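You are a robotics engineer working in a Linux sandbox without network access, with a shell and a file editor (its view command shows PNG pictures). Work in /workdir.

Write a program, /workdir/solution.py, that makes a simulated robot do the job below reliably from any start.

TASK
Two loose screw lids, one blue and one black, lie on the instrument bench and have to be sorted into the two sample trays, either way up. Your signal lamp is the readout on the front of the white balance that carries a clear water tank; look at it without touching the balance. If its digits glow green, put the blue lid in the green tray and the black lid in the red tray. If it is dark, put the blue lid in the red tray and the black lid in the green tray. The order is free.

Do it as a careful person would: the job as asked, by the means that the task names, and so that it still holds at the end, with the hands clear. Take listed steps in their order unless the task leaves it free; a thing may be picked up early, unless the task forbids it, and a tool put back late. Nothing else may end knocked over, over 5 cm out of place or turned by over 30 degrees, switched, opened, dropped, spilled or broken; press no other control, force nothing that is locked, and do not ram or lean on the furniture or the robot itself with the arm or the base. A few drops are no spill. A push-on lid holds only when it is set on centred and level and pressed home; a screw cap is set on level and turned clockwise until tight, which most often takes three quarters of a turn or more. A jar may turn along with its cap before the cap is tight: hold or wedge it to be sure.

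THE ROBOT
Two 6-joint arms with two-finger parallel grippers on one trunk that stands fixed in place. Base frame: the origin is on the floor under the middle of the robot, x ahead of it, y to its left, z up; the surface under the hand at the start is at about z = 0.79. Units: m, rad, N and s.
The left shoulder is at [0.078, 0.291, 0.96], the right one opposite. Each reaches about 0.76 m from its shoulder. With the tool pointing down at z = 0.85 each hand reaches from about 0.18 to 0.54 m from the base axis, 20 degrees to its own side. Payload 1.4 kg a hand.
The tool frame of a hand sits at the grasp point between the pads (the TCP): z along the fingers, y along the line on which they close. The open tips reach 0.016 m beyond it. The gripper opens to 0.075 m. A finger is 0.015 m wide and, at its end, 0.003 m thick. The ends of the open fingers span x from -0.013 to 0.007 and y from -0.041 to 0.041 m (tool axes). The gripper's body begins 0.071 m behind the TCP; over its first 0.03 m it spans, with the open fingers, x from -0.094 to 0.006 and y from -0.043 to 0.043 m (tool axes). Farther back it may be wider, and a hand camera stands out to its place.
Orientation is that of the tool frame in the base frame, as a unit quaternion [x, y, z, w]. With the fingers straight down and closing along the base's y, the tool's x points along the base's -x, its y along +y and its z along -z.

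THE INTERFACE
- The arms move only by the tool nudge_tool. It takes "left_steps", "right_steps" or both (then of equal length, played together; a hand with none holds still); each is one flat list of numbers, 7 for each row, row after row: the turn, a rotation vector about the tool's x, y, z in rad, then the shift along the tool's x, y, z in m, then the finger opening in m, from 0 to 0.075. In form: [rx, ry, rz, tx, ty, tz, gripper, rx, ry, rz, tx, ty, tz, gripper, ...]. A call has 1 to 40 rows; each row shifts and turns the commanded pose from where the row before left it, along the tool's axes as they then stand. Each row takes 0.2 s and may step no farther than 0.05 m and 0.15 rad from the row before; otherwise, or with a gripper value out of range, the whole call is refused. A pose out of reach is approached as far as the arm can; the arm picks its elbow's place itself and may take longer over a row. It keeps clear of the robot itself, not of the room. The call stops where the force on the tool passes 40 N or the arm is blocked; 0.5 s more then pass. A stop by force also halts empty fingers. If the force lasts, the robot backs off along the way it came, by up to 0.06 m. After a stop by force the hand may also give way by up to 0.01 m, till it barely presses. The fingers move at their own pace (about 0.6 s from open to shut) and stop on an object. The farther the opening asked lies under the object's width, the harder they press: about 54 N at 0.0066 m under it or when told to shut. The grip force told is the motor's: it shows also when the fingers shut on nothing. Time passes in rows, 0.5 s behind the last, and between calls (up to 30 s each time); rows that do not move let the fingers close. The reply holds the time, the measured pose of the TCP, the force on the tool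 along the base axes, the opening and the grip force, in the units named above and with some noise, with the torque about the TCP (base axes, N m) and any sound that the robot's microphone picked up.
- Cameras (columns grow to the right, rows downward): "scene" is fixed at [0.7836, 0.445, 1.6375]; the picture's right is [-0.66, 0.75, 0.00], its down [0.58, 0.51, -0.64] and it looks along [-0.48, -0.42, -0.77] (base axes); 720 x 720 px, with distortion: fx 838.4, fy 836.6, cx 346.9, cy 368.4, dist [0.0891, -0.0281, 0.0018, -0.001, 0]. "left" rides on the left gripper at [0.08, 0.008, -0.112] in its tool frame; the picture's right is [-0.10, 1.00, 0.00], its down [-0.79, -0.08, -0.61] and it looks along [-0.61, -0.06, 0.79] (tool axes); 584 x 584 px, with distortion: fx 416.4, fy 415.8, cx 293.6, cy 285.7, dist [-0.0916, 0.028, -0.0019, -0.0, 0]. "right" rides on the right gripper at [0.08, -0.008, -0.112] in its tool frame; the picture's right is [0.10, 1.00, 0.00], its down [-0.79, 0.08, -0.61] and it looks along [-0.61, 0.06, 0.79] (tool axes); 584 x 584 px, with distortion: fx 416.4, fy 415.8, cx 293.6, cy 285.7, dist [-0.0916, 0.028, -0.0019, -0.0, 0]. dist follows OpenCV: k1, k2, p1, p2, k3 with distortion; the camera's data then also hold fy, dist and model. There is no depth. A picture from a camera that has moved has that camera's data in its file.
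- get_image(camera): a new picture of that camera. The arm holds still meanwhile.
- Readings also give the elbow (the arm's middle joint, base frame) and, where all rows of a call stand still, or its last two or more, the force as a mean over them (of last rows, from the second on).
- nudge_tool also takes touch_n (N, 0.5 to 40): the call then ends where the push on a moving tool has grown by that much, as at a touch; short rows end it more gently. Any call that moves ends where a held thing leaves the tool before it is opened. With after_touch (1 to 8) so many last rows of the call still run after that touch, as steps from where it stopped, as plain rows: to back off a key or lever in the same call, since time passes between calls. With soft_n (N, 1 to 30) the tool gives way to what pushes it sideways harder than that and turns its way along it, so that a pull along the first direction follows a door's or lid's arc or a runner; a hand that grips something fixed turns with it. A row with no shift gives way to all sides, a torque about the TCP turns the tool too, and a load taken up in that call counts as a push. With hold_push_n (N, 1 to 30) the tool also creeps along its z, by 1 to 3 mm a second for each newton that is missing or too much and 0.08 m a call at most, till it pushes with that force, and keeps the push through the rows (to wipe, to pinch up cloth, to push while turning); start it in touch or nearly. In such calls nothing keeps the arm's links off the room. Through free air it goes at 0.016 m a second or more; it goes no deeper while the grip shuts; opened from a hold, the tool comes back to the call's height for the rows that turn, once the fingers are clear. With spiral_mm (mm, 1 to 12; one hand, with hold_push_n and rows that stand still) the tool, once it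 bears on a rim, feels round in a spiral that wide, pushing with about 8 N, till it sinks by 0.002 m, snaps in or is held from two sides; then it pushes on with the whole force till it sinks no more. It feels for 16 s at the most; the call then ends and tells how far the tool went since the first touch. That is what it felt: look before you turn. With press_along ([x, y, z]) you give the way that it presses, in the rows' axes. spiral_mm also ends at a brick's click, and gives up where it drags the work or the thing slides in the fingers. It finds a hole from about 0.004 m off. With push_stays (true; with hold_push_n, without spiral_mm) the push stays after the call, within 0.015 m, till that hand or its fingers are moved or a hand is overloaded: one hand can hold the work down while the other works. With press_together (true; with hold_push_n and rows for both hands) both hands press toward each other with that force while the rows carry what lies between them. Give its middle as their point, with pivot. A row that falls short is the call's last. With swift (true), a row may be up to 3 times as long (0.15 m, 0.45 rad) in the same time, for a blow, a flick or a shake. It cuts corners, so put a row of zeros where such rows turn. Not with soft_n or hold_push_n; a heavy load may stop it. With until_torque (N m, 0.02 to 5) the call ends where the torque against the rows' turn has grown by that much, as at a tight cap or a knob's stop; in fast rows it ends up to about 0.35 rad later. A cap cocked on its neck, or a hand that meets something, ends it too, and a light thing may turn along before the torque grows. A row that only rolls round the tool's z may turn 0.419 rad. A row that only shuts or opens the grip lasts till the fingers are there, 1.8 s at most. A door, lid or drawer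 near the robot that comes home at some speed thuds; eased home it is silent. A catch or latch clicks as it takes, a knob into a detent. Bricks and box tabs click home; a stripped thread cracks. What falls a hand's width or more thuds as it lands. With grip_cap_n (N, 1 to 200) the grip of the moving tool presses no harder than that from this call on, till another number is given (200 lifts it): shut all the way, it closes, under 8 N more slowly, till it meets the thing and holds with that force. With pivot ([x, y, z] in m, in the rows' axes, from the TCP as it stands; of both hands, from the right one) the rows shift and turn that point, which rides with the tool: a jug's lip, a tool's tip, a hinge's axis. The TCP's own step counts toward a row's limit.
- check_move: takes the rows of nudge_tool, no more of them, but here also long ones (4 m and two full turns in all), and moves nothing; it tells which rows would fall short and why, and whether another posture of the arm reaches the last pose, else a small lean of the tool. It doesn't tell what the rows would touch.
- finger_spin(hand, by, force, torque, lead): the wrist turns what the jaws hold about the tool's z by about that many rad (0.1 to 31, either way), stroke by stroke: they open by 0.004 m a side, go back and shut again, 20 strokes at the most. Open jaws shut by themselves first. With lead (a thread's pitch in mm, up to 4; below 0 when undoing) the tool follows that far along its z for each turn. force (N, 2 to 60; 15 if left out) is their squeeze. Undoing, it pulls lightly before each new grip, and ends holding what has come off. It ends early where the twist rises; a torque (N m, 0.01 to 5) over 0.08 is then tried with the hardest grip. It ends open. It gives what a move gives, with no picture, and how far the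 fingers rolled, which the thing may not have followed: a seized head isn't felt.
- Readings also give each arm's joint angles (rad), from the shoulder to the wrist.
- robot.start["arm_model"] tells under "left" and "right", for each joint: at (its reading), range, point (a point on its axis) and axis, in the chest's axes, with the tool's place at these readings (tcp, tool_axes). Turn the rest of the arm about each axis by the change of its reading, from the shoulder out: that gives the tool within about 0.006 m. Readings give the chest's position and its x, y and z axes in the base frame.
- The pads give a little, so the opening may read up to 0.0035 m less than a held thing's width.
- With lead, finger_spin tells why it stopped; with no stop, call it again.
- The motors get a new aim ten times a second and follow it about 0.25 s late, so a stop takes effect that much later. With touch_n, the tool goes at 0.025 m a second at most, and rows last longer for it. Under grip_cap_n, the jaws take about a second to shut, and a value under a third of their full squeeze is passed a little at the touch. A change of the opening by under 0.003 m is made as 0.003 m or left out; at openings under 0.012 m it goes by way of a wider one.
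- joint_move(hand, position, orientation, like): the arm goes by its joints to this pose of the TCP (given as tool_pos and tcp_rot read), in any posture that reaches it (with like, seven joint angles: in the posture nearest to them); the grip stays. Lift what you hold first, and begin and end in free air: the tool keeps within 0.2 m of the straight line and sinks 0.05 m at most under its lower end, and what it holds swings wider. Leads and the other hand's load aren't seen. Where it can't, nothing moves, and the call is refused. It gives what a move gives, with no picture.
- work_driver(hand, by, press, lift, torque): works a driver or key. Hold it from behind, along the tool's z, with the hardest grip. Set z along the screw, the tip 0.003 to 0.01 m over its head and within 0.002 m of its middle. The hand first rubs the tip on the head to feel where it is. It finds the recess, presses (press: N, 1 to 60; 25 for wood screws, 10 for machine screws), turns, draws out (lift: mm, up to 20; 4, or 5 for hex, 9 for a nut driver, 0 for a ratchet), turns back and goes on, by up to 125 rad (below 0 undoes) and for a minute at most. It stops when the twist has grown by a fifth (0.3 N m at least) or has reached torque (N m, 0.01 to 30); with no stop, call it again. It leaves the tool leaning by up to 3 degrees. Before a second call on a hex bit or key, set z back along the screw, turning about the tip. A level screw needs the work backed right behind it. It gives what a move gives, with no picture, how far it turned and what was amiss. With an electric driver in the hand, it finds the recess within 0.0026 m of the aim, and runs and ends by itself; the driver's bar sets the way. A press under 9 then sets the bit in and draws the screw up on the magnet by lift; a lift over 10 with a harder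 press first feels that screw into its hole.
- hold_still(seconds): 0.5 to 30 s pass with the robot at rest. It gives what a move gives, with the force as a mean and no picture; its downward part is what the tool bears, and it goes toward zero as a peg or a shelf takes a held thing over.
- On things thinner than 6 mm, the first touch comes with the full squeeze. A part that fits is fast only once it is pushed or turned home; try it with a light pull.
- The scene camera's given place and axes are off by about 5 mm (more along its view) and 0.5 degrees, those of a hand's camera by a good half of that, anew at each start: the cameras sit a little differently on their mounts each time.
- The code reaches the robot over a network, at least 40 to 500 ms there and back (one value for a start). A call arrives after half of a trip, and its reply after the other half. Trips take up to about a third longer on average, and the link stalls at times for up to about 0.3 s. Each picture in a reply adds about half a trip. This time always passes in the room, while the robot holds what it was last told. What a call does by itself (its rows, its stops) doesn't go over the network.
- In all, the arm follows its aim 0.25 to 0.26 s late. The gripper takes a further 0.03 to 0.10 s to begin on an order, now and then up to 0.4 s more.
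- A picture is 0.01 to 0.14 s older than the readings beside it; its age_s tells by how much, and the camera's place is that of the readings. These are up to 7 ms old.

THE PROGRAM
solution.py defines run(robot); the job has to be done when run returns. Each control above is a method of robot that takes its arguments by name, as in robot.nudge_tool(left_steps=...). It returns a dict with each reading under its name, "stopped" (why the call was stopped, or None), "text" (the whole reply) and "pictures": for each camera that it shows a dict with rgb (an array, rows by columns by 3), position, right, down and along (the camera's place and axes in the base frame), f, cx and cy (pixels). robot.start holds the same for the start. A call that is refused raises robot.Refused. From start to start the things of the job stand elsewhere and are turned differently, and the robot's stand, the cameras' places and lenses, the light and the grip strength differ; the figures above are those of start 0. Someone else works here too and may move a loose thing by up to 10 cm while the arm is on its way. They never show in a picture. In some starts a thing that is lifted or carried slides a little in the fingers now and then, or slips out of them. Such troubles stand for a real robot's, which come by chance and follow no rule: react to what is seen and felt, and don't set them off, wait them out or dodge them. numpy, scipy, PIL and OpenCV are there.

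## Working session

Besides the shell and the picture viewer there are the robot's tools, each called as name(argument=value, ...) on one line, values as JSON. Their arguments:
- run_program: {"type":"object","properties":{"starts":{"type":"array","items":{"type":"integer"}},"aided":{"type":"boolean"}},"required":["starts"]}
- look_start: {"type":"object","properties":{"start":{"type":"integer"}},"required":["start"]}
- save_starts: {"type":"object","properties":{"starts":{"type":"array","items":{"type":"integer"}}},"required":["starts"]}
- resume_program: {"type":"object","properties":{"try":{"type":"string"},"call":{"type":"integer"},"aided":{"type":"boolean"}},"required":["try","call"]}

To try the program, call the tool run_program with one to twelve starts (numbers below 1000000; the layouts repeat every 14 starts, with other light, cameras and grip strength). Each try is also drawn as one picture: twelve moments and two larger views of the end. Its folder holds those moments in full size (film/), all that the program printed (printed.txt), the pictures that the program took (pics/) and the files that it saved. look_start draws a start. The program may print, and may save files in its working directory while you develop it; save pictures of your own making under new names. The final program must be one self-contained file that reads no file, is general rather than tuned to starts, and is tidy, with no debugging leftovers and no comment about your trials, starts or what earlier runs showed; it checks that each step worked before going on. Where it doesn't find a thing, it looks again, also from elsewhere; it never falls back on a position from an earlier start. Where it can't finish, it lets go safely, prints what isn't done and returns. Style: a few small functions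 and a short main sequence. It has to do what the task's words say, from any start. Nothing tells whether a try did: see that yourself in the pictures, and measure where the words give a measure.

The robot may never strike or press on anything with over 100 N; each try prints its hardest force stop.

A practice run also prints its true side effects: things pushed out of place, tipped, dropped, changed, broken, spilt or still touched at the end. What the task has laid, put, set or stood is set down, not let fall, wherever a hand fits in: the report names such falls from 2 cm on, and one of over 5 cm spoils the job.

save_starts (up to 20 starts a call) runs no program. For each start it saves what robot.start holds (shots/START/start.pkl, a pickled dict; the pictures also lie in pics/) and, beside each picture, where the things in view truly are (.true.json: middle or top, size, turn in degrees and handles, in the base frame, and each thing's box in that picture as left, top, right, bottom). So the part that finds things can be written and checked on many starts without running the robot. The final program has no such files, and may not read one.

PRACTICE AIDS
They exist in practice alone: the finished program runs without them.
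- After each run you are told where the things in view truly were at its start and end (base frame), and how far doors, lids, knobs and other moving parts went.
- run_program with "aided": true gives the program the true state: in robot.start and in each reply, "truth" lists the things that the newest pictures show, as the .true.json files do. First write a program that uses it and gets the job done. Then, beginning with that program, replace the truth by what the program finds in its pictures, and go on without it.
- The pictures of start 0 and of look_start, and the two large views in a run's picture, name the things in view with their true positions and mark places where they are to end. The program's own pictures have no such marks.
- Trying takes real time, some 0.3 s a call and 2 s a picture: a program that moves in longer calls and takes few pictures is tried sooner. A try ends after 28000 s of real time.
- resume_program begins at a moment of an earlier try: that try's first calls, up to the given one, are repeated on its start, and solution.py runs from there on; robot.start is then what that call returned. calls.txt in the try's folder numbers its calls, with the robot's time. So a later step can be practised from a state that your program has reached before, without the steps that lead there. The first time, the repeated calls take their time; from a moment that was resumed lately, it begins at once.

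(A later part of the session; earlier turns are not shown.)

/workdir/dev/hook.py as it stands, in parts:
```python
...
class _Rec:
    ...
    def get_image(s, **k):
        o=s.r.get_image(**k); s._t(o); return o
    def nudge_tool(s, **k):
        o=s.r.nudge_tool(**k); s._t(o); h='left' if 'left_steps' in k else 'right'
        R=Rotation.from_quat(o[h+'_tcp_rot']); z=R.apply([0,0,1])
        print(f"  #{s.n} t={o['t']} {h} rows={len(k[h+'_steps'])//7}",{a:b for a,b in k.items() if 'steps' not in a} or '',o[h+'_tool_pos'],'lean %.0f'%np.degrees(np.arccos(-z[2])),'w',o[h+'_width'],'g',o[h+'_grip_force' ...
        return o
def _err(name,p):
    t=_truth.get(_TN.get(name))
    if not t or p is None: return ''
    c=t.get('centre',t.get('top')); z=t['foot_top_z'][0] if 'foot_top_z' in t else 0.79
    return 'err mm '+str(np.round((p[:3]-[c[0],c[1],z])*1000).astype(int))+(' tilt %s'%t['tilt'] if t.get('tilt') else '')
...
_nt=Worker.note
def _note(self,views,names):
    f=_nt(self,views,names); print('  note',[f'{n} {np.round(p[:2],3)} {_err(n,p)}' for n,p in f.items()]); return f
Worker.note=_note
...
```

```bash
cd /workdir; cut -c1-210 runs/004_start11/printed.txt | head -95
```

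```text
  #1 t=2.0 left rows=7  [0.2885, 0.3036, 1.0176] lean 25 w 0.0 g 41.1 F [1.0, -1.8, -0.1]  
  #2 t=2.8 left rows=1  [0.2833, 0.3028, 1.0171] lean 25 w 0.0 g 40.4 F [2.0, -0.9, 0.1]  
  #3 t=4.8 right rows=7  [0.2842, -0.3048, 1.0178] lean 25 w 0.0 g 40.9 F [3.1, -2.4, 3.8]  
  readout (array([ 0.5376, -0.2524,  0.79  ,  6.2803]), True)
  readout (array([ 0.5372, -0.2475,  0.79  ,  0.0245]), True)
  readout (None, None)
  note ['blue lid [ 0.401 -0.122] err mm [ 1 -2  0]', 'black lid [0.392 0.006] err mm [ 2 -4  0]', 'green tray [ 0.694 -0.001] err mm [ 0 -6  0]', 'red tray [0.532 0.178] err mm [ 2 -4  0]', 'bottle [0.524 0.32
The readout glows.
  note ['blue lid [ 0.401 -0.122] err mm [ 1 -2  0]', 'black lid [0.392 0.006] err mm [ 2 -4  0]', 'green tray [ 0.694 -0.001] err mm [ 0 -6  0]', 'red tray [0.532 0.178] err mm [ 2 -4  0]', 'bottle [0.524 0.32
  plan left 77 cost 6.13 [0.6744 0.003  0.794 ] yaw 15 lean 50
  plan left 1 cost 0.00 [ 0.4013 -0.1222  0.79  ] yaw 0 lean 30
  plan right 77 cost 9.83 [0.6744 0.003  0.794 ] yaw 0 lean 50
  plan right 1 cost 0.00 [ 0.4013 -0.1222  0.79  ] yaw 0 lean 30
  plan left 1 cost 0.00 [ 0.4013 -0.1222  0.79  ] yaw 0 lean 30
  #10 t=17.8 left rows=16  [0.3957, -0.1168, 0.8835] lean 31 w 0.075 g 0.1 F [-5.4, 6.9, -1.5]  
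  #11 t=18.6 left rows=1  [0.3961, -0.1168, 0.8754] lean 30 w 0.075 g 0.1 F [-5.6, 6.6, -1.2]  
  look left blue lid 8 [ 0.398  -0.1152  0.7903  0.    ] err mm [-2  5  0] rel [ -2.   7. -80.]
  #13 t=19.6 left rows=1  [0.3954, -0.1113, 0.8497] lean 30 w 0.075 g 0.0 F [3.7, -5.1, 0.6]  
  look left blue lid 3 [ 0.4009 -0.1151  0.7897  0.    ] err mm [1 5 0] rel [  1.   1. -55.]
  #15 t=22.7 left rows=11 {'touch_n': 6} [0.396, -0.112, 0.8097] lean 30 w 0.075 g 0.1 F [0.2, -0.6, 1.9]  
  look left blue lid 2 [ 0.4028 -0.1156  0.7887  0.    ] err mm [ 3  4 -1] rel [  3.   2. -16.]
  #17 t=25.4 left rows=3 {'grip_cap_n': 25} [0.3958, -0.1117, 0.8077] lean 31 w 0.0458 g 26.3 F [2.5, -2.8, 1.9]  
  #18 t=27.0 left rows=5  [0.3899, -0.104, 0.8526] lean 29 w 0.0458 g 25.9 F [-0.8, 0.6, -3.1]  
  plan left 77 cost 5.21 [0.6744 0.003  0.794 ] yaw 15 lean 50
  #19 t=28.3 left rows=2  [0.3901, -0.1031, 0.9015] lean 29 w 0.0458 g 26.0 F [-4.4, 5.6, -3.0]  
  #20 t=30.9 left rows=10  [0.6659, 0.0004, 0.9154] lean 55 w 0.0458 g 26.0 F [-4.4, 2.7, -0.2]  
  #21 t=31.9 left rows=2  [0.6683, 0.004, 0.8743] lean 54 w 0.0458 g 26.4 F [-7.9, 3.8, 0.8]  
  look left green tray 11 [0.6955 0.0095 0.785  2.9441] err mm [ 2  5 -5] rel [ 19.   7. -87.]
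  plan left 77 cost 6.55 [0.6759 0.0134 0.789 ] yaw 15 lean 50
  #23 t=33.0 left rows=1  [0.6646, 0.0149, 0.8511] lean 53 w 0.0458 g 26.2 F [4.2, -2.4, -0.1]  
  #24 t=33.8 left rows=1  [0.6677, 0.0163, 0.8546] lean 53 w 0.0458 g 26.4 F [-2.5, 0.8, -1.6]  
  look left green tray 9 [ 0.6867  0.0114  0.7872 -0.173 ] err mm [-7  6 -3] rel [ 11.  -4. -65.]
  plan left 77 cost 5.06 [0.6768 0.0131 0.7912] yaw 15 lean 50
  #26 t=34.9 left rows=1  [0.6688, 0.0158, 0.8642] lean 54 w 0.0458 g 26.5 F [2.7, -2.1, -3.0]  
  look left green tray 4 [0.6899 0.0096 0.7872 2.9491] err mm [-4  5 -3] rel [ 13.  -5. -75.]
  #28 t=36.2 left rows=17 {'touch_n': 6} [0.6674, 0.0148, 0.8628] lean 54 w 0.0458 g 25.8 F [0.3, 0.3, -0.2] stopped in row 2 (left hand): the force on the tool changed by as much as was asked; the commanded po
  #29 t=37.3 left rows=16 {'touch_n': 6} [0.6674, 0.0147, 0.8627] lean 54 w 0.0458 g 26.0 F [0.0, 0.3, -0.6] stopped in row 3 (left hand): the force on the tool changed by as much as was asked; the commanded po
  #30 t=38.1 left rows=1  [0.6626, 0.0175, 0.8572] lean 53 w 0.0458 g 26.2 F [7.5, -4.3, -0.5]  
  #31 t=38.8 left rows=1  [0.6593, 0.0188, 0.8735] lean 53 w 0.0458 g 25.9 F [7.6, -3.9, -0.3]  
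Setback: the blue lid met something above the floor of the green tray
  note ['blue lid [0.681 0.087] err mm [ 16  73 -59] tilt 23', 'black lid [0.392 0.006] err mm [ 2 -4  0]', 'green tray [0.695 0.001] err mm [ 1 -4  0]', 'red tray [0.533 0.179] err mm [ 3 -3  0]']
  plan left 77 cost 6.08 [0.675  0.0053 0.794 ] yaw 15 lean 50
  plan left 1 cost 10.27 [0.6812 0.087  0.79  ] yaw 30 lean 50
  plan right 77 cost 9.84 [0.675  0.0053 0.794 ] yaw 0 lean 50
  plan right 1 cost inf [0.6812 0.087  0.79  ] yaw -90 lean 0
  plan left 1 cost 10.27 [0.6812 0.087  0.79  ] yaw 30 lean 50
  #35 t=44.8 left rows=4  [0.6717, 0.0826, 0.8881] lean 50 w 0.0748 g 0.1 F [-13.4, 6.7, -2.1]  
  #36 t=45.6 left rows=1  [0.6651, 0.0856, 0.8712] lean 49 w 0.0748 g 0.0 F [9.1, -4.8, -0.9]  
Setback: the blue lid is not between the fingers
  #37 t=49.4 left rows=16  [0.2817, 0.2999, 1.0176] lean 26 w 0.0 g 0.1 F [-1.6, -1.7, -5.0]  
  #38 t=50.2 left rows=1  [0.2842, 0.3037, 1.019] lean 25 w 0.0 g 0.0 F [0.2, 0.5, 0.1]  
  note ['blue lid [0.686 0.007] err mm [ 1 -4 -4]', 'black lid [0.392 0.007] err mm [ 2 -3  0]', 'green tray [ 0.694 -0.   ] err mm [ 0 -5  0]', 'red tray [0.532 0.178] err mm [ 2 -4  0]', 'bottle [0.524 0.327]
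  plan left 77 cost 0.76 [0.5322 0.1782 0.794 ] yaw -15 lean 10
  plan left 1 cost 0.00 [0.3922 0.0065 0.79  ] yaw 0 lean 10
  plan right 77 cost 5.74 [0.5243 0.1991 0.794 ] yaw 15 lean 50
  plan right 1 cost 0.00 [0.3922 0.0065 0.79  ] yaw 0 lean 30
  plan left 1 cost 0.00 [0.3922 0.0065 0.79  ] yaw 0 lean 10
  #42 t=58.4 left rows=12  [0.3906, 0.0108, 0.8804] lean 10 w 0.075 g 0.0 F [-5.4, 6.7, -1.5]  
  #43 t=59.1 left rows=1  [0.3894, 0.01, 0.8777] lean 10 w 0.075 g 0.1 F [-3.3, 4.6, -0.4]  
  look left black lid 12 [0.385  0.0157 0.7962 0.    ] err mm [-5  6  6] rel [ -8.   9. -74.]
  #45 t=60.1 left rows=1  [0.3807, 0.0189, 0.8471] lean 9 w 0.075 g 0.1 F [6.8, -5.2, 1.1]  
  #46 t=60.8 left rows=1  [0.3815, 0.018, 0.8512] lean 10 w 0.075 g 0.1 F [3.2, -3.0, 0.2]  
  look left black lid 2 [0.3863 0.0142 0.7926 0.    ] err mm [-4  4  3] rel [  2.  -1. -51.]
  #48 t=62.2 left rows=11 {'touch_n': 6} [0.3821, 0.0177, 0.8486] lean 10 w 0.075 g 0.0 F [4.9, -5.7, 0.2] stopped in row 3 (left hand): the force on the tool changed by as much as was asked; the commanded pose
  #49 t=64.8 left rows=10 {'touch_n': 6} [0.3848, 0.0145, 0.8165] lean 11 w 0.075 g 0.2 F [-3.2, 2.6, 2.0]  
  look left black lid 4 [0.3899 0.0132 0.7881 0.    ] err mm [ 0  3 -2] rel [  2.   2. -21.]
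  #51 t=67.9 left rows=3 {'grip_cap_n': 25} [0.3844, 0.0148, 0.8141] lean 11 w 0.0406 g 21.0 F [2.0, -1.2, 0.9]  
  #52 t=69.3 left rows=4  [0.3777, 0.0203, 0.8583] lean 10 w 0.0406 g 21.6 F [-0.5, 0.6, -1.8]  
  plan left 77 cost 0.74 [0.5322 0.1782 0.794 ] yaw -15 lean 10
  #53 t=70.4 left rows=2  [0.378, 0.0204, 0.901] lean 10 w 0.0406 g 21.3 F [-0.2, 1.1, -3.2]  
  #54 t=72.6 left rows=8  [0.5281, 0.1798, 0.9105] lean 15 w 0.0406 g 21.6 F [-12.7, 1.9, -2.3]  
  #55 t=73.6 left rows=2  [0.5292, 0.1792, 0.8755] lean 14 w 0.0406 g 21.2 F [1.5, -0.3, 3.2]  
  look left red tray 8 [0.5259 0.1834 0.7892 3.0611] err mm [-4  1 -1] rel [ -8.   7. -79.]
  plan left 77 cost 0.94 [0.5059 0.185  0.7932] yaw -30 lean 10
  #57 t=75.2 left rows=3  [0.5005, 0.1887, 0.8586] lean 13 w 0.0406 g 21.4 F [8.6, -2.5, -0.3]  
  #58 t=76.0 left rows=1  [0.5022, 0.1885, 0.8706] lean 14 w 0.0406 g 20.9 F [5.7, -2.9, 0.5]  
  look left red tray 3 [0.528  0.1812 0.7872 3.0551] err mm [-2 -1 -3] rel [ 22.  -4. -76.]
  #60 t=77.4 left rows=18 {'touch_n': 6} [0.5022, 0.1884, 0.8701] lean 14 w 0.0406 g 21.5 F [-0.3, -1.0, 0.8] stopped in row 3 (left hand): the force on the tool changed by as much as was asked; the commanded p
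  #61 t=78.2 left rows=1  [0.4979, 0.1896, 0.8645] lean 14 w 0.0406 g 21.2 F [4.1, -0.8, -1.0]  
  #62 t=79.0 left rows=1  [0.4933, 0.1909, 0.8701] lean 14 w 0.0406 g 20.5 F [6.9, -2.5, 0.1]  
Setback: the black lid met something above the floor of the red tray
  note ['blue lid [0.686 0.007] err mm [ 1 -4 -4]', 'black lid [0.573 0.299] err mm [ 76 115 -56] tilt 2', 'green tray [ 0.694 -0.002] err mm [ 0 -7  0]', 'red tray [0.532 0.178] err mm [ 2 -4  0]']
  plan left 77 cost 0.77 [0.5323 0.1782 0.794 ] yaw -15 lean 10
  plan left 1 cost 21.35 [0.5725 0.2987 0.79  ] yaw -75 lean 5
  plan right 77 cost 5.73 [0.5245 0.1992 0.794 ] yaw 15 lean 50
  plan right 1 cost inf [0.5725 0.2987 0.79  ] yaw -90 lean 0
  plan left 1 cost 21.35 [0.5725 0.2987 0.79  ] yaw -75 lean 5
  #66 t=85.7 left rows=5  [0.5613, 0.2943, 0.8776] lean 6 w 0.0746 g 0.0 F [-3.1, -0.5, 0.7]  ['left hand out of reach, approached as far as the arm can: row 5 (row 5: joint 4 at its end (1 is at the shoulder);
  #67 t=86.5 left rows=1  [0.5613, 0.294, 0.8769] lean 6 w 0.0746 g 0.1 F [1.5, 0.2, -2.0]  
Setback: the black lid is not between the fingers
  #68 t=87.8 left rows=4  [0.5593, 0.2953, 0.8974] lean 6 w 0.0512 g 0.1 F [2.1, -0.1, 0.0]  ['left hand out of reach, approached as far as the arm can: row 1 (row 1: joint 4 at its end (1 is at the shoulder); 
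  #69 t=90.4 left rows=10  [0.2887, 0.3051, 1.021] lean 25 w 0.0 g 5.2 F [3.4, -1.6, 3.5]  
  #70 t=91.1 left rows=1  [0.2844, 0.304, 1.0175] lean 25 w 0.0 g 5.4 F [2.3, -1.0, 2.1]  
  note ['blue lid [0.686 0.007] err mm [ 1 -4 -4]', 'black lid [0.5   0.184] err mm [ 2 -1 -4]', 'green tray [ 0.694 -0.001] err mm [ 0 -6  0]', 'red tray [0.532 0.178] err mm [ 2 -4  0]', 'bottle [0.506 0.332]
Both lids are in their trays.
```

```bash
cd /workdir; cat > dev/main.py <<'E'
"""Sort the blue and the black lid into the sample trays, as the balance's readout tells.

Things are found by fitting their outlines to the pictures. A place is an array
(x, y, z of the foot, yaw) in the base frame. Leans and yaws of a hand are in degrees.
"""
from collections import namedtuple
from functools import partial

import cv2
import numpy as np
from scipy.spatial.transform import Rotation

# An upright block with rounded corners, and the room that a hand should leave round it.
Shape = namedtuple("Shape", "half corner height margin")
# A pose of a hand over the bench.
Plan = namedtuple("Plan", "cost spot yaw lean")

BENCH_Z = 0.79
READOUT_Z = 0.838
TRAY_FLOOR, TRAY_WALL = 0.004, 0.003
LIDS = ("blue lid", "black lid")
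TRAYS = ("green tray", "red tray")
SHAPES = {
    "blue lid": Shape((0.023, 0.023), 0.023, 0.026, 0.02),
    "black lid": Shape((0.021, 0.021), 0.021, 0.016, 0.02),
    "green tray": Shape((0.085, 0.065), 0.012, 0.035, 0.027),
    "red tray": Shape((0.085, 0.065), 0.012, 0.035, 0.027),
    "bottle": Shape((0.042, 0.042), 0.042, 0.168, 0.06),
    "balance": Shape((0.145, 0.105), 0.005, 0.055, 0.04),
    "tank": Shape((0.105, 0.085), 0.005, 0.206, 0.05),
    "arm mount": Shape((0.178, 0.43), 0.005, 0.103, 0.02),
}
FROM_READOUT = {"balance": 0.112 - 0.04j, "tank": 0.155 - 0.04j}  # behind it + i * to its left
LEAST_SCORE = {"blue lid": 0.3, "black lid": 0.55, "green tray": 0.3, "red tray": 0.3, "bottle": 0.5}
CAMERAS = ("scene", "right", "left")

ARM_BASE = {"left": np.array([0.06, 0.3]), "right": np.array([0.06, -0.3])}
INWARD = {"left": -1, "right": 1}
SHOULDER_OUT, SHOULDER_Z, WRIST_REACH = 0.02, 0.96, 0.508
WRIST = np.array([-0.044, 0.0, -0.24])  # in the tool frame
PAD = np.array([-0.003, 0.0, 0.008])    # in the tool frame: where a lid is held
OPEN, SHUT, GRIP_N = 0.075, 0.0, 25
HOVER = 0.07
ATTEMPTS = 12


class Setback(Exception):
    """A step did not work out."""


def apart(a, b):
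    return np.hypot(a[0] - b[0], a[1] - b[1])


def grid(*axes):
    return np.stack(np.meshgrid(*axes), -1).reshape(-1, len(axes))


def ramp(values, low, high):
    return np.clip((values - low) / (high - low), 0, 1)


# ---------------------------------------------------------------- seeing

class View:
    """An undistorted picture, with a map for each thing of how much the pixels look like it."""

    def __init__(self, picture):
        lens = np.array([[picture["f"], 0, picture["cx"]],
                         [0, picture.get("fy", picture["f"]), picture["cy"]], [0, 0, 1]])
        distortion = np.array(picture.get("dist", np.zeros(5)), float)
        rgb = cv2.undistort(np.asarray(picture["rgb"], np.uint8), lens, distortion)
        self.eye = np.array(picture["position"])
        self.matrix = lens @ np.array([picture["right"], picture["down"], picture["along"]])
        self.log_rgb = np.log(cv2.GaussianBlur(rgb.astype(np.float32), (0, 0), 0.7) + 8)
        r, g, b = cv2.split(self.log_rgb)
        self.likeness = {
            "blue lid": ramp(b - np.maximum(r, g), 0.2, 0.5),
            "black lid": -(self.log_rgb.max(2) + 1.5 * abs(r - g + 0.15)) / 0.3,
            "green tray": ramp(g - np.maximum(r, b), 0.1, 0.3),
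            "red tray": ramp(r - np.maximum(g, b), 0.35, 0.65),
            "bottle": 2 * np.maximum(self.log_rgb.min(2) - 4.2, 0),
            "stripe": ramp(np.minimum(g, b + 0.15) - r, 0.15, 0.3) * ramp(g, 4.2, 4.5),
        }

    def sample(self, name, flat, z):
        """The likeness at points given as x + iy and z; NaN outside the picture."""
        points = np.dstack(np.broadcast_arrays(flat.real, flat.imag, z))
        seen = (points - self.eye) @ self.matrix.T
        pixels = np.clip(seen[..., :2] / np.maximum(seen[..., 2:], 1e-3), -9, 9999)
        return cv2.remap(self.likeness[name], pixels.astype(np.float32), None,
                         cv2.INTER_LINEAR, borderValue=np.nan)

    def on_level(self, pixels, z):
        """Where the rays through these pixels meet the level z."""
        rays = np.c_[pixels, np.ones(len(pixels))] @ np.linalg.inv(self.matrix).T
        return self.eye[:2] + rays[:, :2] * (z - self.eye[2]) / np.minimum(rays[:, 2:], -1e-6)


def silhouette(view, name, places):
    """For each place: points on the thing's outline (x + iy), their normals and their z."""
    shape = SHAPES[name]
    angles = (np.arange(32) + 0.5) * np.pi / 16
    rays = np.c_[np.cos(angles), np.sin(angles)]
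    border = rays / abs(rays / shape.half).max(1, keepdims=True) @ [1, 1j]
    inner = np.array(shape.half) - shape.corner
    core = np.clip(border.real, -inner[0], inner[0]) + 1j * np.clip(border.imag, -inner[1], inner[1])
    x, y, z, yaw = places.T[..., None]
    normals = (border - core) / abs(border - core) * np.exp(1j * yaw)
    edge = x + 1j * y + core * np.exp(1j * yaw) + shape.corner * normals
    sight = edge - complex(*view.eye[:2])
    away = (normals * sight.conj()).real / abs(sight)
    if name == "bottle":  # only its foot and its straight sides
        return edge, normals * (away < 0.5), z + 0.11 * ramp(away, -0.5, 0.5)
    return edge, normals, z + shape.height * (away > 0)


def outline_scores(view, name, places, gap):
    """For each place, the share of the thing's outline that the picture bears out."""
    scores = []
    for part in np.array_split(places, len(places) // 8000 + 1):
        edge, normals, z = silhouette(view, name, part)
        inside, outside = (view.sample(name, edge + d * normals, z) for d in (-gap, gap))
        contrast = np.clip(inside - outside, -1, 1)
        if name in TRAYS + ("bottle",):  # their colour must not go on beyond the outline
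            contrast -= ramp(outside, 0.5, 1.5) * abs(normals)
        scores.append(np.nan_to_num(contrast).sum(1) / abs(normals).sum(1).clip(1))
    return np.concatenate(scores)


def sightings(view, name, middle=(0.5, 0.0), span=(0.32, 0.46), least=None):
    """The best few separate (score, place) of a thing in a patch of the bench."""
    step, yaws = (0.012, np.arange(18) * np.pi / 18) if name in TRAYS else (0.004, [0])
    places = grid(*(np.arange(m - s, m + s, step) for m, s in zip(middle, span)), [BENCH_Z], yaws)
    scores = outline_scores(view, name, places, SHAPES[name].half[1] * 0.15)
    found = []
    while len(found) < 4 and scores.max() > (least or LEAST_SCORE[name]):
        found.append((scores.max(), places[scores.argmax()]))
        scores[apart(places.T, found[-1][1]) < 2.5 * SHAPES[name].half[0]] = 0
    return found


def refine(view, name, place, free_height):
    """Fit a place closely. From near by, the thing's size in the picture gives its height too."""
    for step in np.array([0.002, 0.0015, 0.001, 0.0006]) * (2 if name in TRAYS else 1):
        steps = np.arange(-3, 4) * step
        shifts = grid(steps, steps, steps if free_height else [0], steps * 10 if name in TRAYS else [0])
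        ray = place[:3] - view.eye
        shifts[:, :2] += shifts[:, 2:3] * ray[:2] / ray[2]
        places = place + shifts
        places = places[abs(places[:, 2] - BENCH_Z) < 0.016]
        scores = outline_scores(view, name, places, 2.2 * step)
        place = places[scores > scores.max() - 0.01].mean(0)
    return place


def find(views, name, possible):
    """The place on which the views agree best, as the first that shows it well has it; or None."""
    seen = [(view, score, place) for view in views for score, place in sightings(view, name)
            if possible(place)]
    groups = [[s for s in seen if apart(s[2], place) < 0.06] for _, _, place in seen]
    if not groups:
        return None
    group = max(groups, key=lambda g: sum(score ** 2 for _, score, _ in g))
    view, _, place = next(s for s in group if s[1] > 0.65 * max(score for _, score, _ in group))
    return refine(view, name, place, free_height=False)


def shows_in_tray(view, lid, tray, near):
    """Whether the view shows the lid, maybe half hidden, with the tray's colour all round it."""
    for _, place in sightings(view, lid, near[:2], (0.12, 0.12), least=0.3):
        edge, normals, z = silhouette(view, lid, place[None])
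        inside, outside = (np.nan_to_num(view.sample(tray, edge + d * normals, z)).mean()
                           for d in (-0.007, 0.005))
        if outside > 0.7 and inside < 0.55:
            return True
    return False


def glows(view, contour):
    """True for bright digits on green, False for a dark window; None if it is not on white."""
    window = cv2.drawContours(np.zeros(view.log_rgb.shape[:2], np.uint8), [contour], 0, 1, cv2.FILLED)
    depth, outside = (cv2.distanceTransform(mask, cv2.DIST_L2, 3) for mask in (window, 1 - window))
    panel = view.log_rgb[(outside > 1) & (outside < 4)]
    white = np.percentile(panel.min(1), 30)
    if np.percentile(np.ptp(panel, axis=1), 70) > 0.35 or white < 4.5:
        return None
    r, g, b = view.log_rgb[depth > 0.35 * depth.max()].T
    digits, green = np.mean(g > white - 0.3), np.mean(g - np.maximum(r, b) > 0.25)
    if digits > 0.08 and green > 0.15:
        return True
    return False if digits < 0.02 else None


def find_readout(view):
    """The window beside the teal stripe on the white balance: (whether it glows, place) or None."""
    white = cv2.dilate(view.log_rgb.min(2), np.ones((31, 31)))
    dark = (view.log_rgb.max(2) < white - 0.6).astype(np.uint8)
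    for contour in cv2.findContours(dark, cv2.RETR_LIST, cv2.CHAIN_APPROX_NONE)[0]:
        flat = view.on_level(contour[:, 0], READOUT_Z).astype(np.float32)
        middle, sides, angle = cv2.minAreaRect(flat)
        if not (0.07 < max(sides) < 0.125 and 0.013 < min(sides) < 0.055
                and cv2.contourArea(flat) > 0.65 * sides[0] * sides[1]):
            continue
        across = np.radians(angle + 90 * (sides[0] > sides[1]))
        beside = np.linspace(0.6, 1.4, 9)[:, None] * min(sides) + 1j * np.linspace(-0.03, 0.03, 13)
        for yaw in (across, across + np.pi):
            stripe = view.sample("stripe", complex(*middle) + beside * np.exp(1j * yaw), READOUT_Z)
            glowing = glows(view, contour) if np.nan_to_num(stripe).max(0).mean() > 0.5 else None
            if glowing is not None:
                return glowing, np.array([*middle, BENCH_Z, yaw])
    return None


# ---------------------------------------------------------------- planning

def beyond_edge(name, place, points):
    """How far points lie outside a thing's footprint; negative within it."""
    shape = SHAPES[name]
    local = (points[..., 0] - place[0] + 1j * (points[..., 1] - place[1])) * np.exp(-1j * place[3])
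    return box_distance(abs(local.real) - shape.half[0] + shape.corner,
                        abs(local.imag) - shape.half[1] + shape.corner) - shape.corner


def box_distance(a, b):
    """The signed distance to a box, from the signed distances to its faces along two axes."""
    return np.hypot(np.maximum(a, 0), np.maximum(b, 0)) + np.minimum(np.maximum(a, b), 0)


def crowding(obstacles, centres, radii):
    """For each set of balls, how deep it comes into the obstacles' margins; 1 is a touch."""
    total = 0
    for name, place in obstacles.items():
        aside = beyond_edge(name, place, centres)
        if name in TRAYS:
            aside = np.maximum(aside, -aside - TRAY_WALL)
        gap = (box_distance(aside, centres[..., 2] - BENCH_Z - SHAPES[name].height) - radii).min(-1)
        total = total + np.maximum(1 - gap / SHAPES[name].margin, 0) ** 2
        if name not in TRAYS + LIDS:
            total = total + 100 * (gap < -0.004)
    return total


def hand_balls(opening, lid=None):
    """Centres (tool frame) and radii of balls that fill the hand, its camera and a held lid."""
    balls = [(0.08, 0, -0.112, 0.02), (0.04, 0, -0.125, 0.01), (-0.044, 0, -0.13, 0.035),
             (-0.044, 0, -0.18, 0.035), (-0.105, 0, -0.167, 0.045), (*WRIST, 0.05)]
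    for side in (-1, 1):
        balls += [(x, side * 0.025, -0.09, 0.025) for x in (-0.015, -0.07)]
        for z, back, radius in ((0.014, -0.011, 0.002), (0.0, -0.013, 0.003), (-0.015, -0.016, 0.005),
                                (-0.03, -0.025, 0.008), (-0.045, -0.04, 0.01), (-0.06, -0.075, 0.013)):
            balls += [(x, side * (opening / 2 + radius), z, radius) for x in (0.007 - radius, back)]
    if lid:
        balls.append((*PAD, SHAPES[lid].corner))
    return np.array(balls)[:, :3], np.array(balls)[:, 3]


def hand_pose(hand, spot, yaw, lean, height=0.0):
    """TCP and rotation that put the pads over a spot (or many), the tips at a height above it.

    The fingers close level. They lean from straight down, away from the arm's base turned by yaw.
    """
    way = spot[..., :2] - ARM_BASE[hand]
    heading, lean = np.arctan2(way[..., 1], way[..., 0]) + np.radians(yaw), np.radians(lean)
    rotation = Rotation.from_euler("ZY", np.stack([heading, np.pi - lean], -1))
    position = spot[..., :3] - rotation.apply(PAD)
    position[..., 2] += 0.008 * np.cos(lean) + 0.01 * np.sin(lean) + height
    return position, rotation


def best_plan(hand, spots, balls, obstacles, usual_lean):
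    """The easiest pose with room over one of the spots. Its cost is inf if there is none."""
    options = grid(np.arange(len(spots)), np.arange(-90, 91, 15), np.arange(0, 51, 5))
    spot, yaw, lean = spots[options[:, 0]], options[:, 1], options[:, 2]
    position, rotation = hand_pose(hand, spot, yaw, lean)
    wrist = position + rotation.apply(WRIST)
    stretch = np.hypot(apart(wrist.T, ARM_BASE[hand]) - SHOULDER_OUT, wrist[:, 2] - SHOULDER_Z)
    centres = position[:, None] + balls[0] @ rotation.as_matrix().transpose(0, 2, 1)
    cost = (10 * crowding(obstacles, centres, balls[1]) + 5 * apart(spot.T, spots.mean(0))
            + (yaw / 45) ** 2 + ((lean - usual_lean) / 30) ** 2 + (np.maximum(lean - 35, 0) / 7) ** 2
            + 0.5 * ramp(stretch, 0.47, WRIST_REACH))
    cost[(stretch > WRIST_REACH) | (stretch < 0.13) | (cost > 1000)] = np.inf
    best = cost.argmin()
    return Plan(cost[best], spot[best], yaw[best], lean[best])


def spots_round(place, half, z):
    """A rectangle of points round a place, at the level z."""
    flat = grid(*(np.arange(-h, h + 0.001, 0.01) for h in half)) @ [1, 1j] * np.exp(1j * place[3])
    return np.c_[place[0] + flat.real, place[1] + flat.imag, np.full(len(flat), z)]


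# ---------------------------------------------------------------- moving and looking

class Worker:
    """The robot, with its latest readings and the places where it last saw things."""

    def __init__(self, robot):
        self.robot = robot
        self.readings = robot.start
        self.places = {"arm mount": np.array([0, 0, BENCH_Z, 0])}
        self.held = {hand: None for hand in ARM_BASE}
        self.missed = []  # (name, place) where a close look did not find the thing

    def pose(self, hand):
        return (np.array(self.readings[hand + "_tool_pos"]),
                Rotation.from_quat(self.readings[hand + "_tcp_rot"]))

    def width(self, hand):
        return self.readings[hand + "_width"]

    def view(self, camera):
        return View(self.robot.get_image(camera=camera)["pictures"][camera])

    def obstacles(self, but=None):
        return {name: place for name, place in self.places.items() if name != but}

    def send(self, hand, rows, **options):
        """Play rows, and check that a lid which should be held still is."""
        steps = [float(value) for row in rows for value in row]
        self.readings = self.robot.nudge_tool(**{hand + "_steps": steps}, **options)
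        lid = self.held[hand]
        if lid and self.width(hand) < 0.008:
            self.held[hand] = None
            raise Setback(f"the {lid} is not between the fingers")

    def set_fingers(self, hand, opening):
        self.send(hand, [[0] * 6 + [opening]] * 3, grip_cap_n=GRIP_N)

    def move(self, hand, position, rotation, opening, step=0.03):
        """Go straight to a pose."""
        here, turned = self.pose(hand)
        shift, turn = position - here, (turned.inv() * rotation).as_rotvec()
        count = int(min(40, 1 + max(np.linalg.norm(shift) / step, np.linalg.norm(turn) / 0.12)))
        axes = (turned * Rotation.from_rotvec(turn * k / count) for k in range(count))
        self.send(hand, [[*turn / count, *a.inv().apply(shift / count), opening] for a in axes])
        if self.readings["stopped"]:
            self.send(hand, [[0] * 6 + [opening]] * 3)
            raise Setback(f"the {hand} arm was stopped on its way")

    def settle(self, hand, position, rotation, opening, within=0.005):
        """Go to a pose, and make up for what the soft joints leave short."""
        for _ in range(3):
            here, turned = self.pose(hand)
            if np.linalg.norm(position - here) < within and (turned.inv() * rotation).magnitude() < 0.04:
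                break
            self.move(hand, position, rotation, opening)

    def travel(self, hand, position, rotation, opening):
        """Go to a pose by the lowest way that is clear of what has been seen."""
        here, turned = self.pose(hand)
        shares = np.linspace(0, 1, 15)[:, None]
        turns = turned * Rotation.from_rotvec(shares * (turned.inv() * rotation).as_rotvec())
        centres, radii = hand_balls(max(opening, self.width(hand)), self.held[hand])
        centres = centres @ turns.as_matrix().transpose(0, 2, 1)
        ways = []
        for level in BENCH_Z + np.array([0.0, 0.09, 0.11, 0.15, 0.2]):
            start, end = (np.array([*p[:2], max(p[2], level)]) for p in (here, position))
            line = start + shares * (end - start)
            tight = crowding(self.obstacles(self.held[hand]), line[:, None] + centres, radii)
            ways.append((tight.max() - max(tight[0], tight[-1]) + 2 * level, start, end))
        _, start, end = min(ways, key=lambda way: way[0])
        self.settle(hand, start, turned, opening, within=0.008)
        self.settle(hand, end, rotation, opening, within=0.02)
        self.settle(hand, position, rotation, opening)

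    def lower(self, hand, position, rotation, opening):
        """Sink in short steps till the soft arm rests on something; gives its height over the pose."""
        self.move(hand, position + [0, 0, 0.012], rotation, opening, step=0.008)
        stalls = 0
        for _ in range(7):
            before = self.pose(hand)[0][2]
            self.move(hand, np.array([*position[:2], before - 0.006]), rotation, opening, step=0.004)
            now = self.pose(hand)[0][2]
            stalls = stalls + 1 if now > before - 0.002 else 0
            if stalls >= (1 if now < position[2] + 0.003 else 2) or now < position[2] - 0.012:
                break
        return now - position[2]

    def rise(self, hand, opening):
        """Go up, clear of the trays' rims."""
        position, rotation = self.pose(hand)
        if position[2] < BENCH_Z + HOVER:
            position[2] = BENCH_Z + HOVER + 0.025
            self.move(hand, position, rotation, opening, step=0.015)

    def park(self, hand, yaw=35, lean=25):
        """Hold a hand high on its own side, its camera looking over the bench."""
        spot = np.array([*ARM_BASE[hand] + [0.23, 0], BENCH_Z])
        self.travel(hand, *hand_pose(hand, spot, INWARD[hand] * yaw, lean, 0.21), SHUT)

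    def look_round(self):
        """Views of the bench, again and again from other poses of the empty hands."""
        for yaw, lean in ((35, 25), (60, 30), (5, 30), (35, 5), (-25, 15)):
            for hand in ARM_BASE:
                if not self.held[hand]:
                    self.park(hand, yaw, lean)
            yield [self.view(camera) for camera in CAMERAS]

    def possible(self, name, place):
        """Not within the balance, and not where a close look has missed the thing."""
        room = 0.035 if name == "bottle" else 0
        return (beyond_edge("balance", self.places["balance"], place) > room
                and all(apart(place, there) > 0.03 for what, there in self.missed if what == name))

    def note(self, views):
        """Find the loose things in the views and keep their places; gives the names found."""
        found = {name: find(views, name, partial(self.possible, name))
                 for name in LEAST_SCORE if name not in self.held.values()}
        found = {name: place for name, place in found.items() if place is not None}
        self.places.update(found)
        return set(found)

    def locate(self, *names):
        """Look till these things are found, noting the others on the way."""
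        missing = set(names)
        for views in self.look_round():
            missing -= self.note(views)
            if not missing:
                return
        self.missed.clear()
        raise Setback("could not find the " + " and the ".join(sorted(missing)))

    def look_closely(self, hand, name):
        """Find a thing anew with a hand's camera; gives how far its place changed, or None."""
        view, old = self.view(hand), self.places[name]
        seen = sightings(view, name, old[:2], (0.13, 0.13))
        if not seen:
            return None
        _, place = max(seen, key=lambda s: s[0] - 3 * apart(s[1], old))
        self.places[name] = refine(view, name, place, free_height=True)
        return apart(self.places[name], old)

    def lies_in(self, lid, tray):
        return beyond_edge(tray, self.places[tray], self.places[lid]) < 0

    def plan_grasp(self, hand, lid, lean):
        spots = self.places[lid][None, :3]
        return best_plan(hand, spots, hand_balls(OPEN), self.obstacles(lid), min(lean, 35))

    def plan_release(self, hand, lid, tray, lean=15):
        """Into the tray or, if that is None, onto free bench that both hands reach."""
        if tray:
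            spots = spots_round(self.places[tray], (0.05, 0.03), self.places[tray][2] + TRAY_FLOOR)
        else:
            spots = spots_round((0.38, 0, BENCH_Z, 0), (0.05, 0.14), BENCH_Z)
            for name in TRAYS:
                spots = spots[beyond_edge(name, self.places[name], spots) > 0]
        balls = hand_balls(2 * SHAPES[lid].corner + 0.014, lid)
        return best_plan(hand, spots, balls, self.obstacles(lid), lean)

    def hover(self, hand, plan, opening):
        """Go above a planned pose, leaning a little more so that the arm still reaches."""
        if np.isinf(plan.cost):
            raise Setback(f"the {hand} hand has no room or reach for the next step")
        self.travel(hand, *hand_pose(hand, plan.spot, plan.yaw, plan.lean + 4, HOVER), opening)


# ---------------------------------------------------------------- the job

def read_lamp(worker):
    """Whether the readout glows, by a clear vote of the views. Notes where the balance stands."""
    votes = []
    for views in worker.look_round():
        votes += filter(None, map(find_readout, views))
        lead = sum(1 if glowing else -1 for glowing, _ in votes)
        if abs(lead) >= 2:
            break
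    if lead == 0:
        raise Setback("could not read the balance's readout")
    readout = next(place for glowing, place in votes if glowing == (lead > 0))
    for name, offset in FROM_READOUT.items():
        offset *= np.exp(1j * readout[3])
        worker.places[name] = readout + [offset.real, offset.imag, 0, 0]
    return lead > 0


def choose_hand(worker, lid, tray):
    """The hand with the most room at both ends of the way, its goal and its lean there.

    If no hand reaches both the lid and the tray, the goal is None: the middle of the bench.
    """
    for goal in (tray, None):
        options = []
        for hand in ARM_BASE:
            release = worker.plan_release(hand, lid, goal)
            options.append((release.cost + worker.plan_grasp(hand, lid, release.lean).cost, hand, release.lean))
        cost, hand, lean = min(options)
        if np.isfinite(cost):
            return hand, goal, lean
    worker.missed.append((lid, worker.places[lid]))
    raise Setback(f"no hand can get at the {lid}")


def follow(worker, hand, lid):
    """Look at the lid from the hand; tells whether it lies about where it was expected."""
    moved = worker.look_closely(hand, lid)
    if moved is None:
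        worker.missed.append((lid, worker.places[lid]))
        raise Setback(f"the {lid} is not where it was seen")
    return moved < 0.02


def between_pads(worker, hand, lid):
    position, rotation = worker.pose(hand)
    off = worker.places[lid][:2] - (position + rotation.apply(PAD))[:2]
    x, y, z = rotation.inv().apply([*off, 0])
    return np.hypot(x, z) < 0.006 and abs(y) < 0.011


def pick_up(worker, hand, lid, lean):
    """Come down round the lid, looking at each stage, and lift it. Gives the hand's lean."""
    for _ in range(5):
        worker.rise(hand, OPEN)
        plan = worker.plan_grasp(hand, lid, lean)
        worker.hover(hand, plan, OPEN)
        if not follow(worker, hand, lid):
            continue
        worker.travel(hand, *hand_pose(hand, worker.places[lid], plan.yaw, plan.lean, 0.045), OPEN)
        if not follow(worker, hand, lid):
            continue
        short = worker.lower(hand, *hand_pose(hand, worker.places[lid], plan.yaw, plan.lean), OPEN)
        if short < 0.011 and follow(worker, hand, lid) and between_pads(worker, hand, lid):
            worker.held[hand] = lid
            worker.set_fingers(hand, SHUT)
            worker.rise(hand, SHUT)
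            worker.missed.clear()
            return plan.lean
    raise Setback(f"could not get the fingers round the {lid}")


def set_down(worker, hand, plan):
    """Lower the held lid and let go once it rests; lift it again if it rests too high."""
    lid = worker.held[hand]
    if worker.lower(hand, *hand_pose(hand, plan.spot, plan.yaw, plan.lean), SHUT) > 0.022:
        worker.rise(hand, SHUT)
        return False
    opening = min(OPEN, 2 * SHAPES[lid].corner + 0.014)
    worker.held[hand], worker.places[lid] = None, np.array([*plan.spot, 0])
    worker.set_fingers(hand, opening)
    worker.rise(hand, opening)
    return True


def deliver(worker, hand, tray, lean):
    """Carry the held lid over the tray, check the tray's place from there and set the lid down."""
    for _ in range(6):
        plan = worker.plan_release(hand, worker.held[hand], tray, lean)
        worker.hover(hand, plan, SHUT)
        moved = worker.look_closely(hand, tray) if tray else 0
        if moved is None:
            worker.locate(tray)
        elif moved < 0.008 and set_down(worker, hand, plan):
            return
    raise Setback(f"could not set the {worker.held[hand]} down")


def inspect(worker, lid, tray):
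    """Look into the tray from a little above and before it; tells whether the lid is there."""
    options = []
    for hand, base in ARM_BASE.items():
        way = worker.places[lid][:2] - base
        back = max(0.06, np.linalg.norm(way) - 0.5)
        spot = np.array([[*worker.places[lid][:2] - back * way / np.linalg.norm(way), BENCH_Z + 0.05]])
        plan = best_plan(hand, spot, hand_balls(OPEN), worker.obstacles(), 25)
        options.append((plan.cost + 5 * apart(spot[0], worker.pose(hand)[0]), hand, plan))
    _, hand, plan = min(options)
    worker.hover(hand, plan, OPEN)
    return shows_in_tray(worker.view(hand), lid, tray, worker.places[lid])


def sort_lid(worker, lid, tray):
    """One attempt at a lid; tells whether it has been seen to lie in its tray."""
    worker.locate(lid, tray)
    if worker.lies_in(lid, tray) and inspect(worker, lid, tray):
        return True
    hand, goal, lean = choose_hand(worker, lid, tray)
    worker.park(next(other for other in ARM_BASE if other != hand))
    lean = pick_up(worker, hand, lid, lean)
    deliver(worker, hand, goal, lean)
    return goal is not None and inspect(worker, lid, tray)


def recover(worker):
    """Lift the hands clear, and set a lid that is still held down on the bench."""
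    for hand in ARM_BASE:
        try:
            worker.rise(hand, SHUT if worker.held[hand] else min(OPEN, worker.width(hand)))
            if worker.held[hand]:
                deliver(worker, hand, None, 15)
        except Setback as setback:
            print("While clearing the hands:", setback)


def sort_lids(worker, goals):
    """Work till a last look finds nothing amiss; gives the lids that are not in their trays."""
    left_over = list(goals)
    for _ in range(ATTEMPTS):
        try:
            if left_over and sort_lid(worker, left_over[0], goals[left_over[0]]):
                left_over.pop(0)
            if not left_over:
                seen = worker.note(next(worker.look_round()))
                left_over = [lid for lid in goals if lid in seen and not worker.lies_in(lid, goals[lid])]
                if not left_over:
                    break
        except Setback as setback:
            print("Trying again:", setback)
            recover(worker)
            left_over = left_over[1:] + left_over[:1]
    return left_over


def run(robot):
    worker = Worker(robot)
    try:
        lit = read_lamp(worker)
        print("The readout glows." if lit else "The readout is dark.")
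        goals = dict(zip(LIDS, TRAYS if lit else TRAYS[::-1]))
        worker.note([View(robot.start["pictures"][camera]) for camera in CAMERAS])
        left_over = sort_lids(worker, goals)
        for lid in goals:
            print(f"Not done: the {lid} is not" if lid in left_over else f"The {lid} is", f"in the {goals[lid]}.")
        for hand in ARM_BASE:
            worker.park(hand)
    except Setback as setback:
        print("Not done:", setback)
E
python3 - <<'E'
s=open('/workdir/dev/hook.py').read()
s=s.replace('''def _note(self,views,names):
    f=_nt(self,views,names); print('  note',[f'{n} {np.round(p[:2],3)} {_err(n,p)}' for n,p in f.items()]); return f''','''def _note(self,views):
    f=_nt(self,views); print('  note','; '.join(f'{n} {np.round(self.places[n][:2],3)} {_err(n,self.places[n])}' for n in LEAST_SCORE if n in f)); return f
_lw=Worker.lower
def _lower(self,*a):
    o=_lw(self,*a); print('  lower -> %.1f mm'%(o*1000),'xy err',np.round((self.pose(a[0])[0]-a[1])[:2]*1000)); return o
Worker.lower=_lower
_si=shows_in_tray
def shows_in_tray(view,lid,tray,near):
    o=_si(view,lid,tray,near); info=[]
    for sc, place in sightings(view, lid, near[:2], (0.12, 0.12), least=0.3):
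        edge, normals, z = silhouette(view, lid, place[None])
        info.append(np.round([sc]+[np.nan_to_num(view.sample(tray, edge + d * normals, z)).mean() for d in (-0.007, 0.005)],2))
    print('  in tray',lid,o,info); return o''')
s=s.replace("{a:b for a,b in k.items() if 'steps' not in a} or '',","").replace("o['stopped'] or '',[l for","(o['stopped'] or '')[:120],[l[:150] for")
open('/workdir/dev/hook.py','w').write(s)
E
cat dev/main.py dev/hook.py > solution.py; python3 -c "import solution"
```

```text
(no output)
```

run_program(starts=[11], aided=true)

```text
start 11: the program ran to its end; ended at 106 s after 82 calls; force stops 0; side effects: none; picture: runs/005_start11/film.png
truly, at the start (base frame, m): cap middle [0.4, -0.12, 0.803], turned -90.0 degrees; tray pass top [0.694, 0.005, 0.794], turned -10.0 degrees; lid middle [0.39, 0.01, 0.798], turned -90.0 degrees; tray hold top [0.53, 0.182, 0.794], turned -5.0 degrees; sample tray middle [0.53, 0.182, 0.807], turned -5.0 degrees; density balance enter button middle [0.536, -0.368, 0.839], slid to -0.0 (shut 0.0, open 0.003); cleaner bottle middle [0.521, 0.327, 0.874], turned 27.0 degrees; density balance zero button middle [0.536, -0.338, 0.839], slid to -0.0 (shut 0.0, open 0.003); density balance power button middle [0.536, -0.312, 0.839], slid to -0.0 (shut 0.0, open 0.003); fifth instrument bench drawer middle [0.421, 0.095, 0.619], slid to 0.0 (shut 0.0, open 0.36); sixth instrument bench drawer middle [0.421, -0.315, 0.619], slid to 0.0 (shut 0.0, open 0.36); hard rubber durometer lever middle [0.586, 0.43, 1.097], turned to 0.5 degrees (shut 0.0, open 70.0); gauge block middle [0.68, 0.24, 0.795], turned -90.0 degrees; water tank middle [0.66, -0.29, 0.897], turned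 -90.0 degrees; sample tray middle [0.694, 0.005, 0.807], turned -10.0 degrees; density balance middle [0.645, -0.29, 0.893], turned -90.0 degrees
truly, at the end (base frame, m): cap middle [0.677, 0.009, 0.807], turned -47.0 degrees; tray pass top [0.698, 0.003, 0.794], turned -10.0 degrees; lid middle [0.537, 0.178, 0.802], turned -76.0 degrees; tray hold top [0.528, 0.178, 0.794], turned -5.0 degrees; cleaner bottle middle [0.521, 0.327, 0.874], turned 27.0 degrees; density balance power button middle [0.536, -0.312, 0.839], slid to -0.0 (shut 0.0, open 0.003); density balance zero button middle [0.536, -0.338, 0.839], slid to -0.0 (shut 0.0, open 0.003); density balance enter button middle [0.536, -0.368, 0.839], slid to -0.0 (shut 0.0, open 0.003); hard rubber durometer lever middle [0.586, 0.43, 1.097], turned to 0.5 degrees (shut 0.0, open 70.0); hard rubber durometer power button middle [0.55, 0.432, 0.837], slid to -0.0 (shut 0.0, open 0.003); hard rubber durometer head middle [0.565, 0.49, 1.13], slid to 0.0003 (shut 0.0, open 0.036); sample tray middle [0.528, 0.178, 0.807], turned -5.0 degrees; water tank middle [0.66, -0.29, 0.897], turned -90.0 degrees; hard rubber durometer middle [0.6, 0.49, 0.955], turned -90.0 degrees; density balance middle [0.645, -0.29, 0.893], turned -90.0 degrees; sixth instrument bench drawer middle [0.421, -0.315, 0.619], slid to 0.0 (shut 0.0, open 0.36)
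truly, parts that move: density balance enter button slides from 0 (shut) to 3 (open) mm: -0 at the start, -0 to -0 on the way, -0 at the end; density balance zero button slides from 0 (shut) to 3 (open) mm: -0 at the start, -0 to -0 on the way, -0 at the end; density balance power button slides from 0 (shut) to 3 (open) mm: -0 at the start, -0 to -0 on the way, -0 at the end; fifth instrument bench drawer slides from 0 (shut) to 360 (open) mm: 0 at the start, 0 to 0 on the way, 0 at the end; sixth instrument bench drawer slides from 0 (shut) to 360 (open) mm: 0 at the start, 0 to 0 on the way, 0 at the end; hard rubber durometer lever turns from 0 (shut) to 70 (open) degrees: 0.5 at the start, 0.5 to 0.5 on the way, 0.5 at the end; hard rubber durometer head slides from 0 (shut) to 36 (open) mm: 0.3 at the start, 0.3 to 0.3 on the way, 0.3 at the end; hard rubber durometer power button slides from 0 (shut) to 3 (open) mm: -0 at the start, -0 to -0 on the way, -0 at the end
 #60 t=79.0 left rows=3 [0.3811, 0.0153, 0.8065] lean 10 w 0.0408 g 21.0 F [-3.4, 2.3, 4.6]  
  #61 t=80.8 left rows=6 [0.3788, 0.0207, 0.8631] lean 8 w 0.0408 g 20.8 F [-0.2, 0.3, -2.9]  
  plan left 77 cost 0.57 [0.5322 0.1782 0.794 ] yaw -15 lean 10
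  #62 t=83.1 left rows=8 [0.5301, 0.1791, 0.8944] lean 15 w 0.0408 g 20.5 F [-8.5, 1.3, -1.1]  
  #63 t=83.8 left rows=1 [0.5284, 0.1793, 0.8835] lean 14 w 0.0408 g 20.6 F [-5.3, 0.8, -0.5]  
  look left red tray 9 [0.5259 0.1841 0.7886 3.0614] err mm [-4  2 -1] rel [ -7.   7. -88.]
  plan left 77 cost 0.91 [0.5359 0.1833 0.7926] yaw -15 lean 10
  #65 t=85.1 left rows=1 [0.5297, 0.186, 0.8777] lean 14 w 0.0408 g 20.7 F [-12.1, 2.2, -2.1]  
  look left red tray 3 [0.5288 0.1832 0.787  3.0851] err mm [-1  1 -3] rel [ -5.  -0. -84.]
  #67 t=87.5 left rows=8 [0.5341, 0.1859, 0.8258] lean 10 w 0.0408 g 20.4 F [-0.3, -0.3, 2.1]  
  #68 t=88.4 left rows=2 [0.5345, 0.186, 0.8211] lean 10 w 0.0408 g 20.5 F [-1.1, 0.0, 2.0]  
  #69 t=89.4 left rows=2 [0.531, 0.1863, 0.8119] lean 10 w 0.0408 g 20.7 F [-6.7, 1.4, 1.3]  
  #70 t=90.4 left rows=2 [0.5315, 0.1857, 0.811] lean 10 w 0.0408 g 20.9 F [2.8, -0.4, 2.4]  
  lower -> 1.5 mm xy err [-1.  0.]
  #71 t=91.7 left rows=3 [0.5323, 0.1862, 0.8109] lean 10 w 0.0556 g 0.0 F [-1.0, 0.4, 3.3]  
  #72 t=93.3 left rows=5 [0.5292, 0.1868, 0.8642] lean 8 w 0.0556 g 0.0 F [5.2, -1.0, -1.1]  
  plan left 1 cost 2.59 [0.4776 0.1976 0.84  ] yaw 0 lean 20
  plan right 1 cost 0.00 [0.4108 0.0563 0.84  ] yaw 0 lean 25
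  #73 t=96.5 right rows=13 [0.4028, 0.0502, 0.9317] lean 30 w 0.075 g 0.0 F [-3.7, -5.1, -0.3]  
  #74 t=97.5 right rows=1 [0.4054, 0.0525, 0.9272] lean 29 w 0.075 g 0.1 F [-3.5, -4.4, -1.0]  
  in tray black lid True [array([1.  , 0.31, 0.94]), array([0.61, 0.3 , 0.65]), array([0.43, 0.06, 0.3 ]), array([0.34, 0.23, 0.36])]
  #76 t=100.5 left rows=11 [0.2865, 0.303, 1.0237] lean 26 w 0.0 g 0.1 F [2.8, -1.4, 2.8]  
  #77 t=101.2 left rows=1 [0.2844, 0.3035, 1.0195] lean 25 w 0.0 g 0.0 F [1.2, -1.1, 2.1]  
  #78 t=104.4 right rows=13 [0.2837, -0.3007, 1.0124] lean 24 w 0.0 g 41.7 F [2.3, 1.3, 0.5]  
  #79 t=105.2 right rows=1 [0.2847, -0.3039, 1.0185] lean 25 w 0.0 g 41.5 F [-1.7, 1.7, -3.7]  
  note blue lid [0.678 0.005] err mm [ 1 -4 -4]; black lid [0.539 0.176] err mm [ 2 -2 -4]; green tray [ 0.698 -0.004] err mm [ 0 -7  0]; red tray [0.531 0.174] err mm [ 3 -4  0]; bottle [0.523 0.327] err mm [2 0 0]
The blue lid is in the green tray.
The black lid is in the red tray.
```

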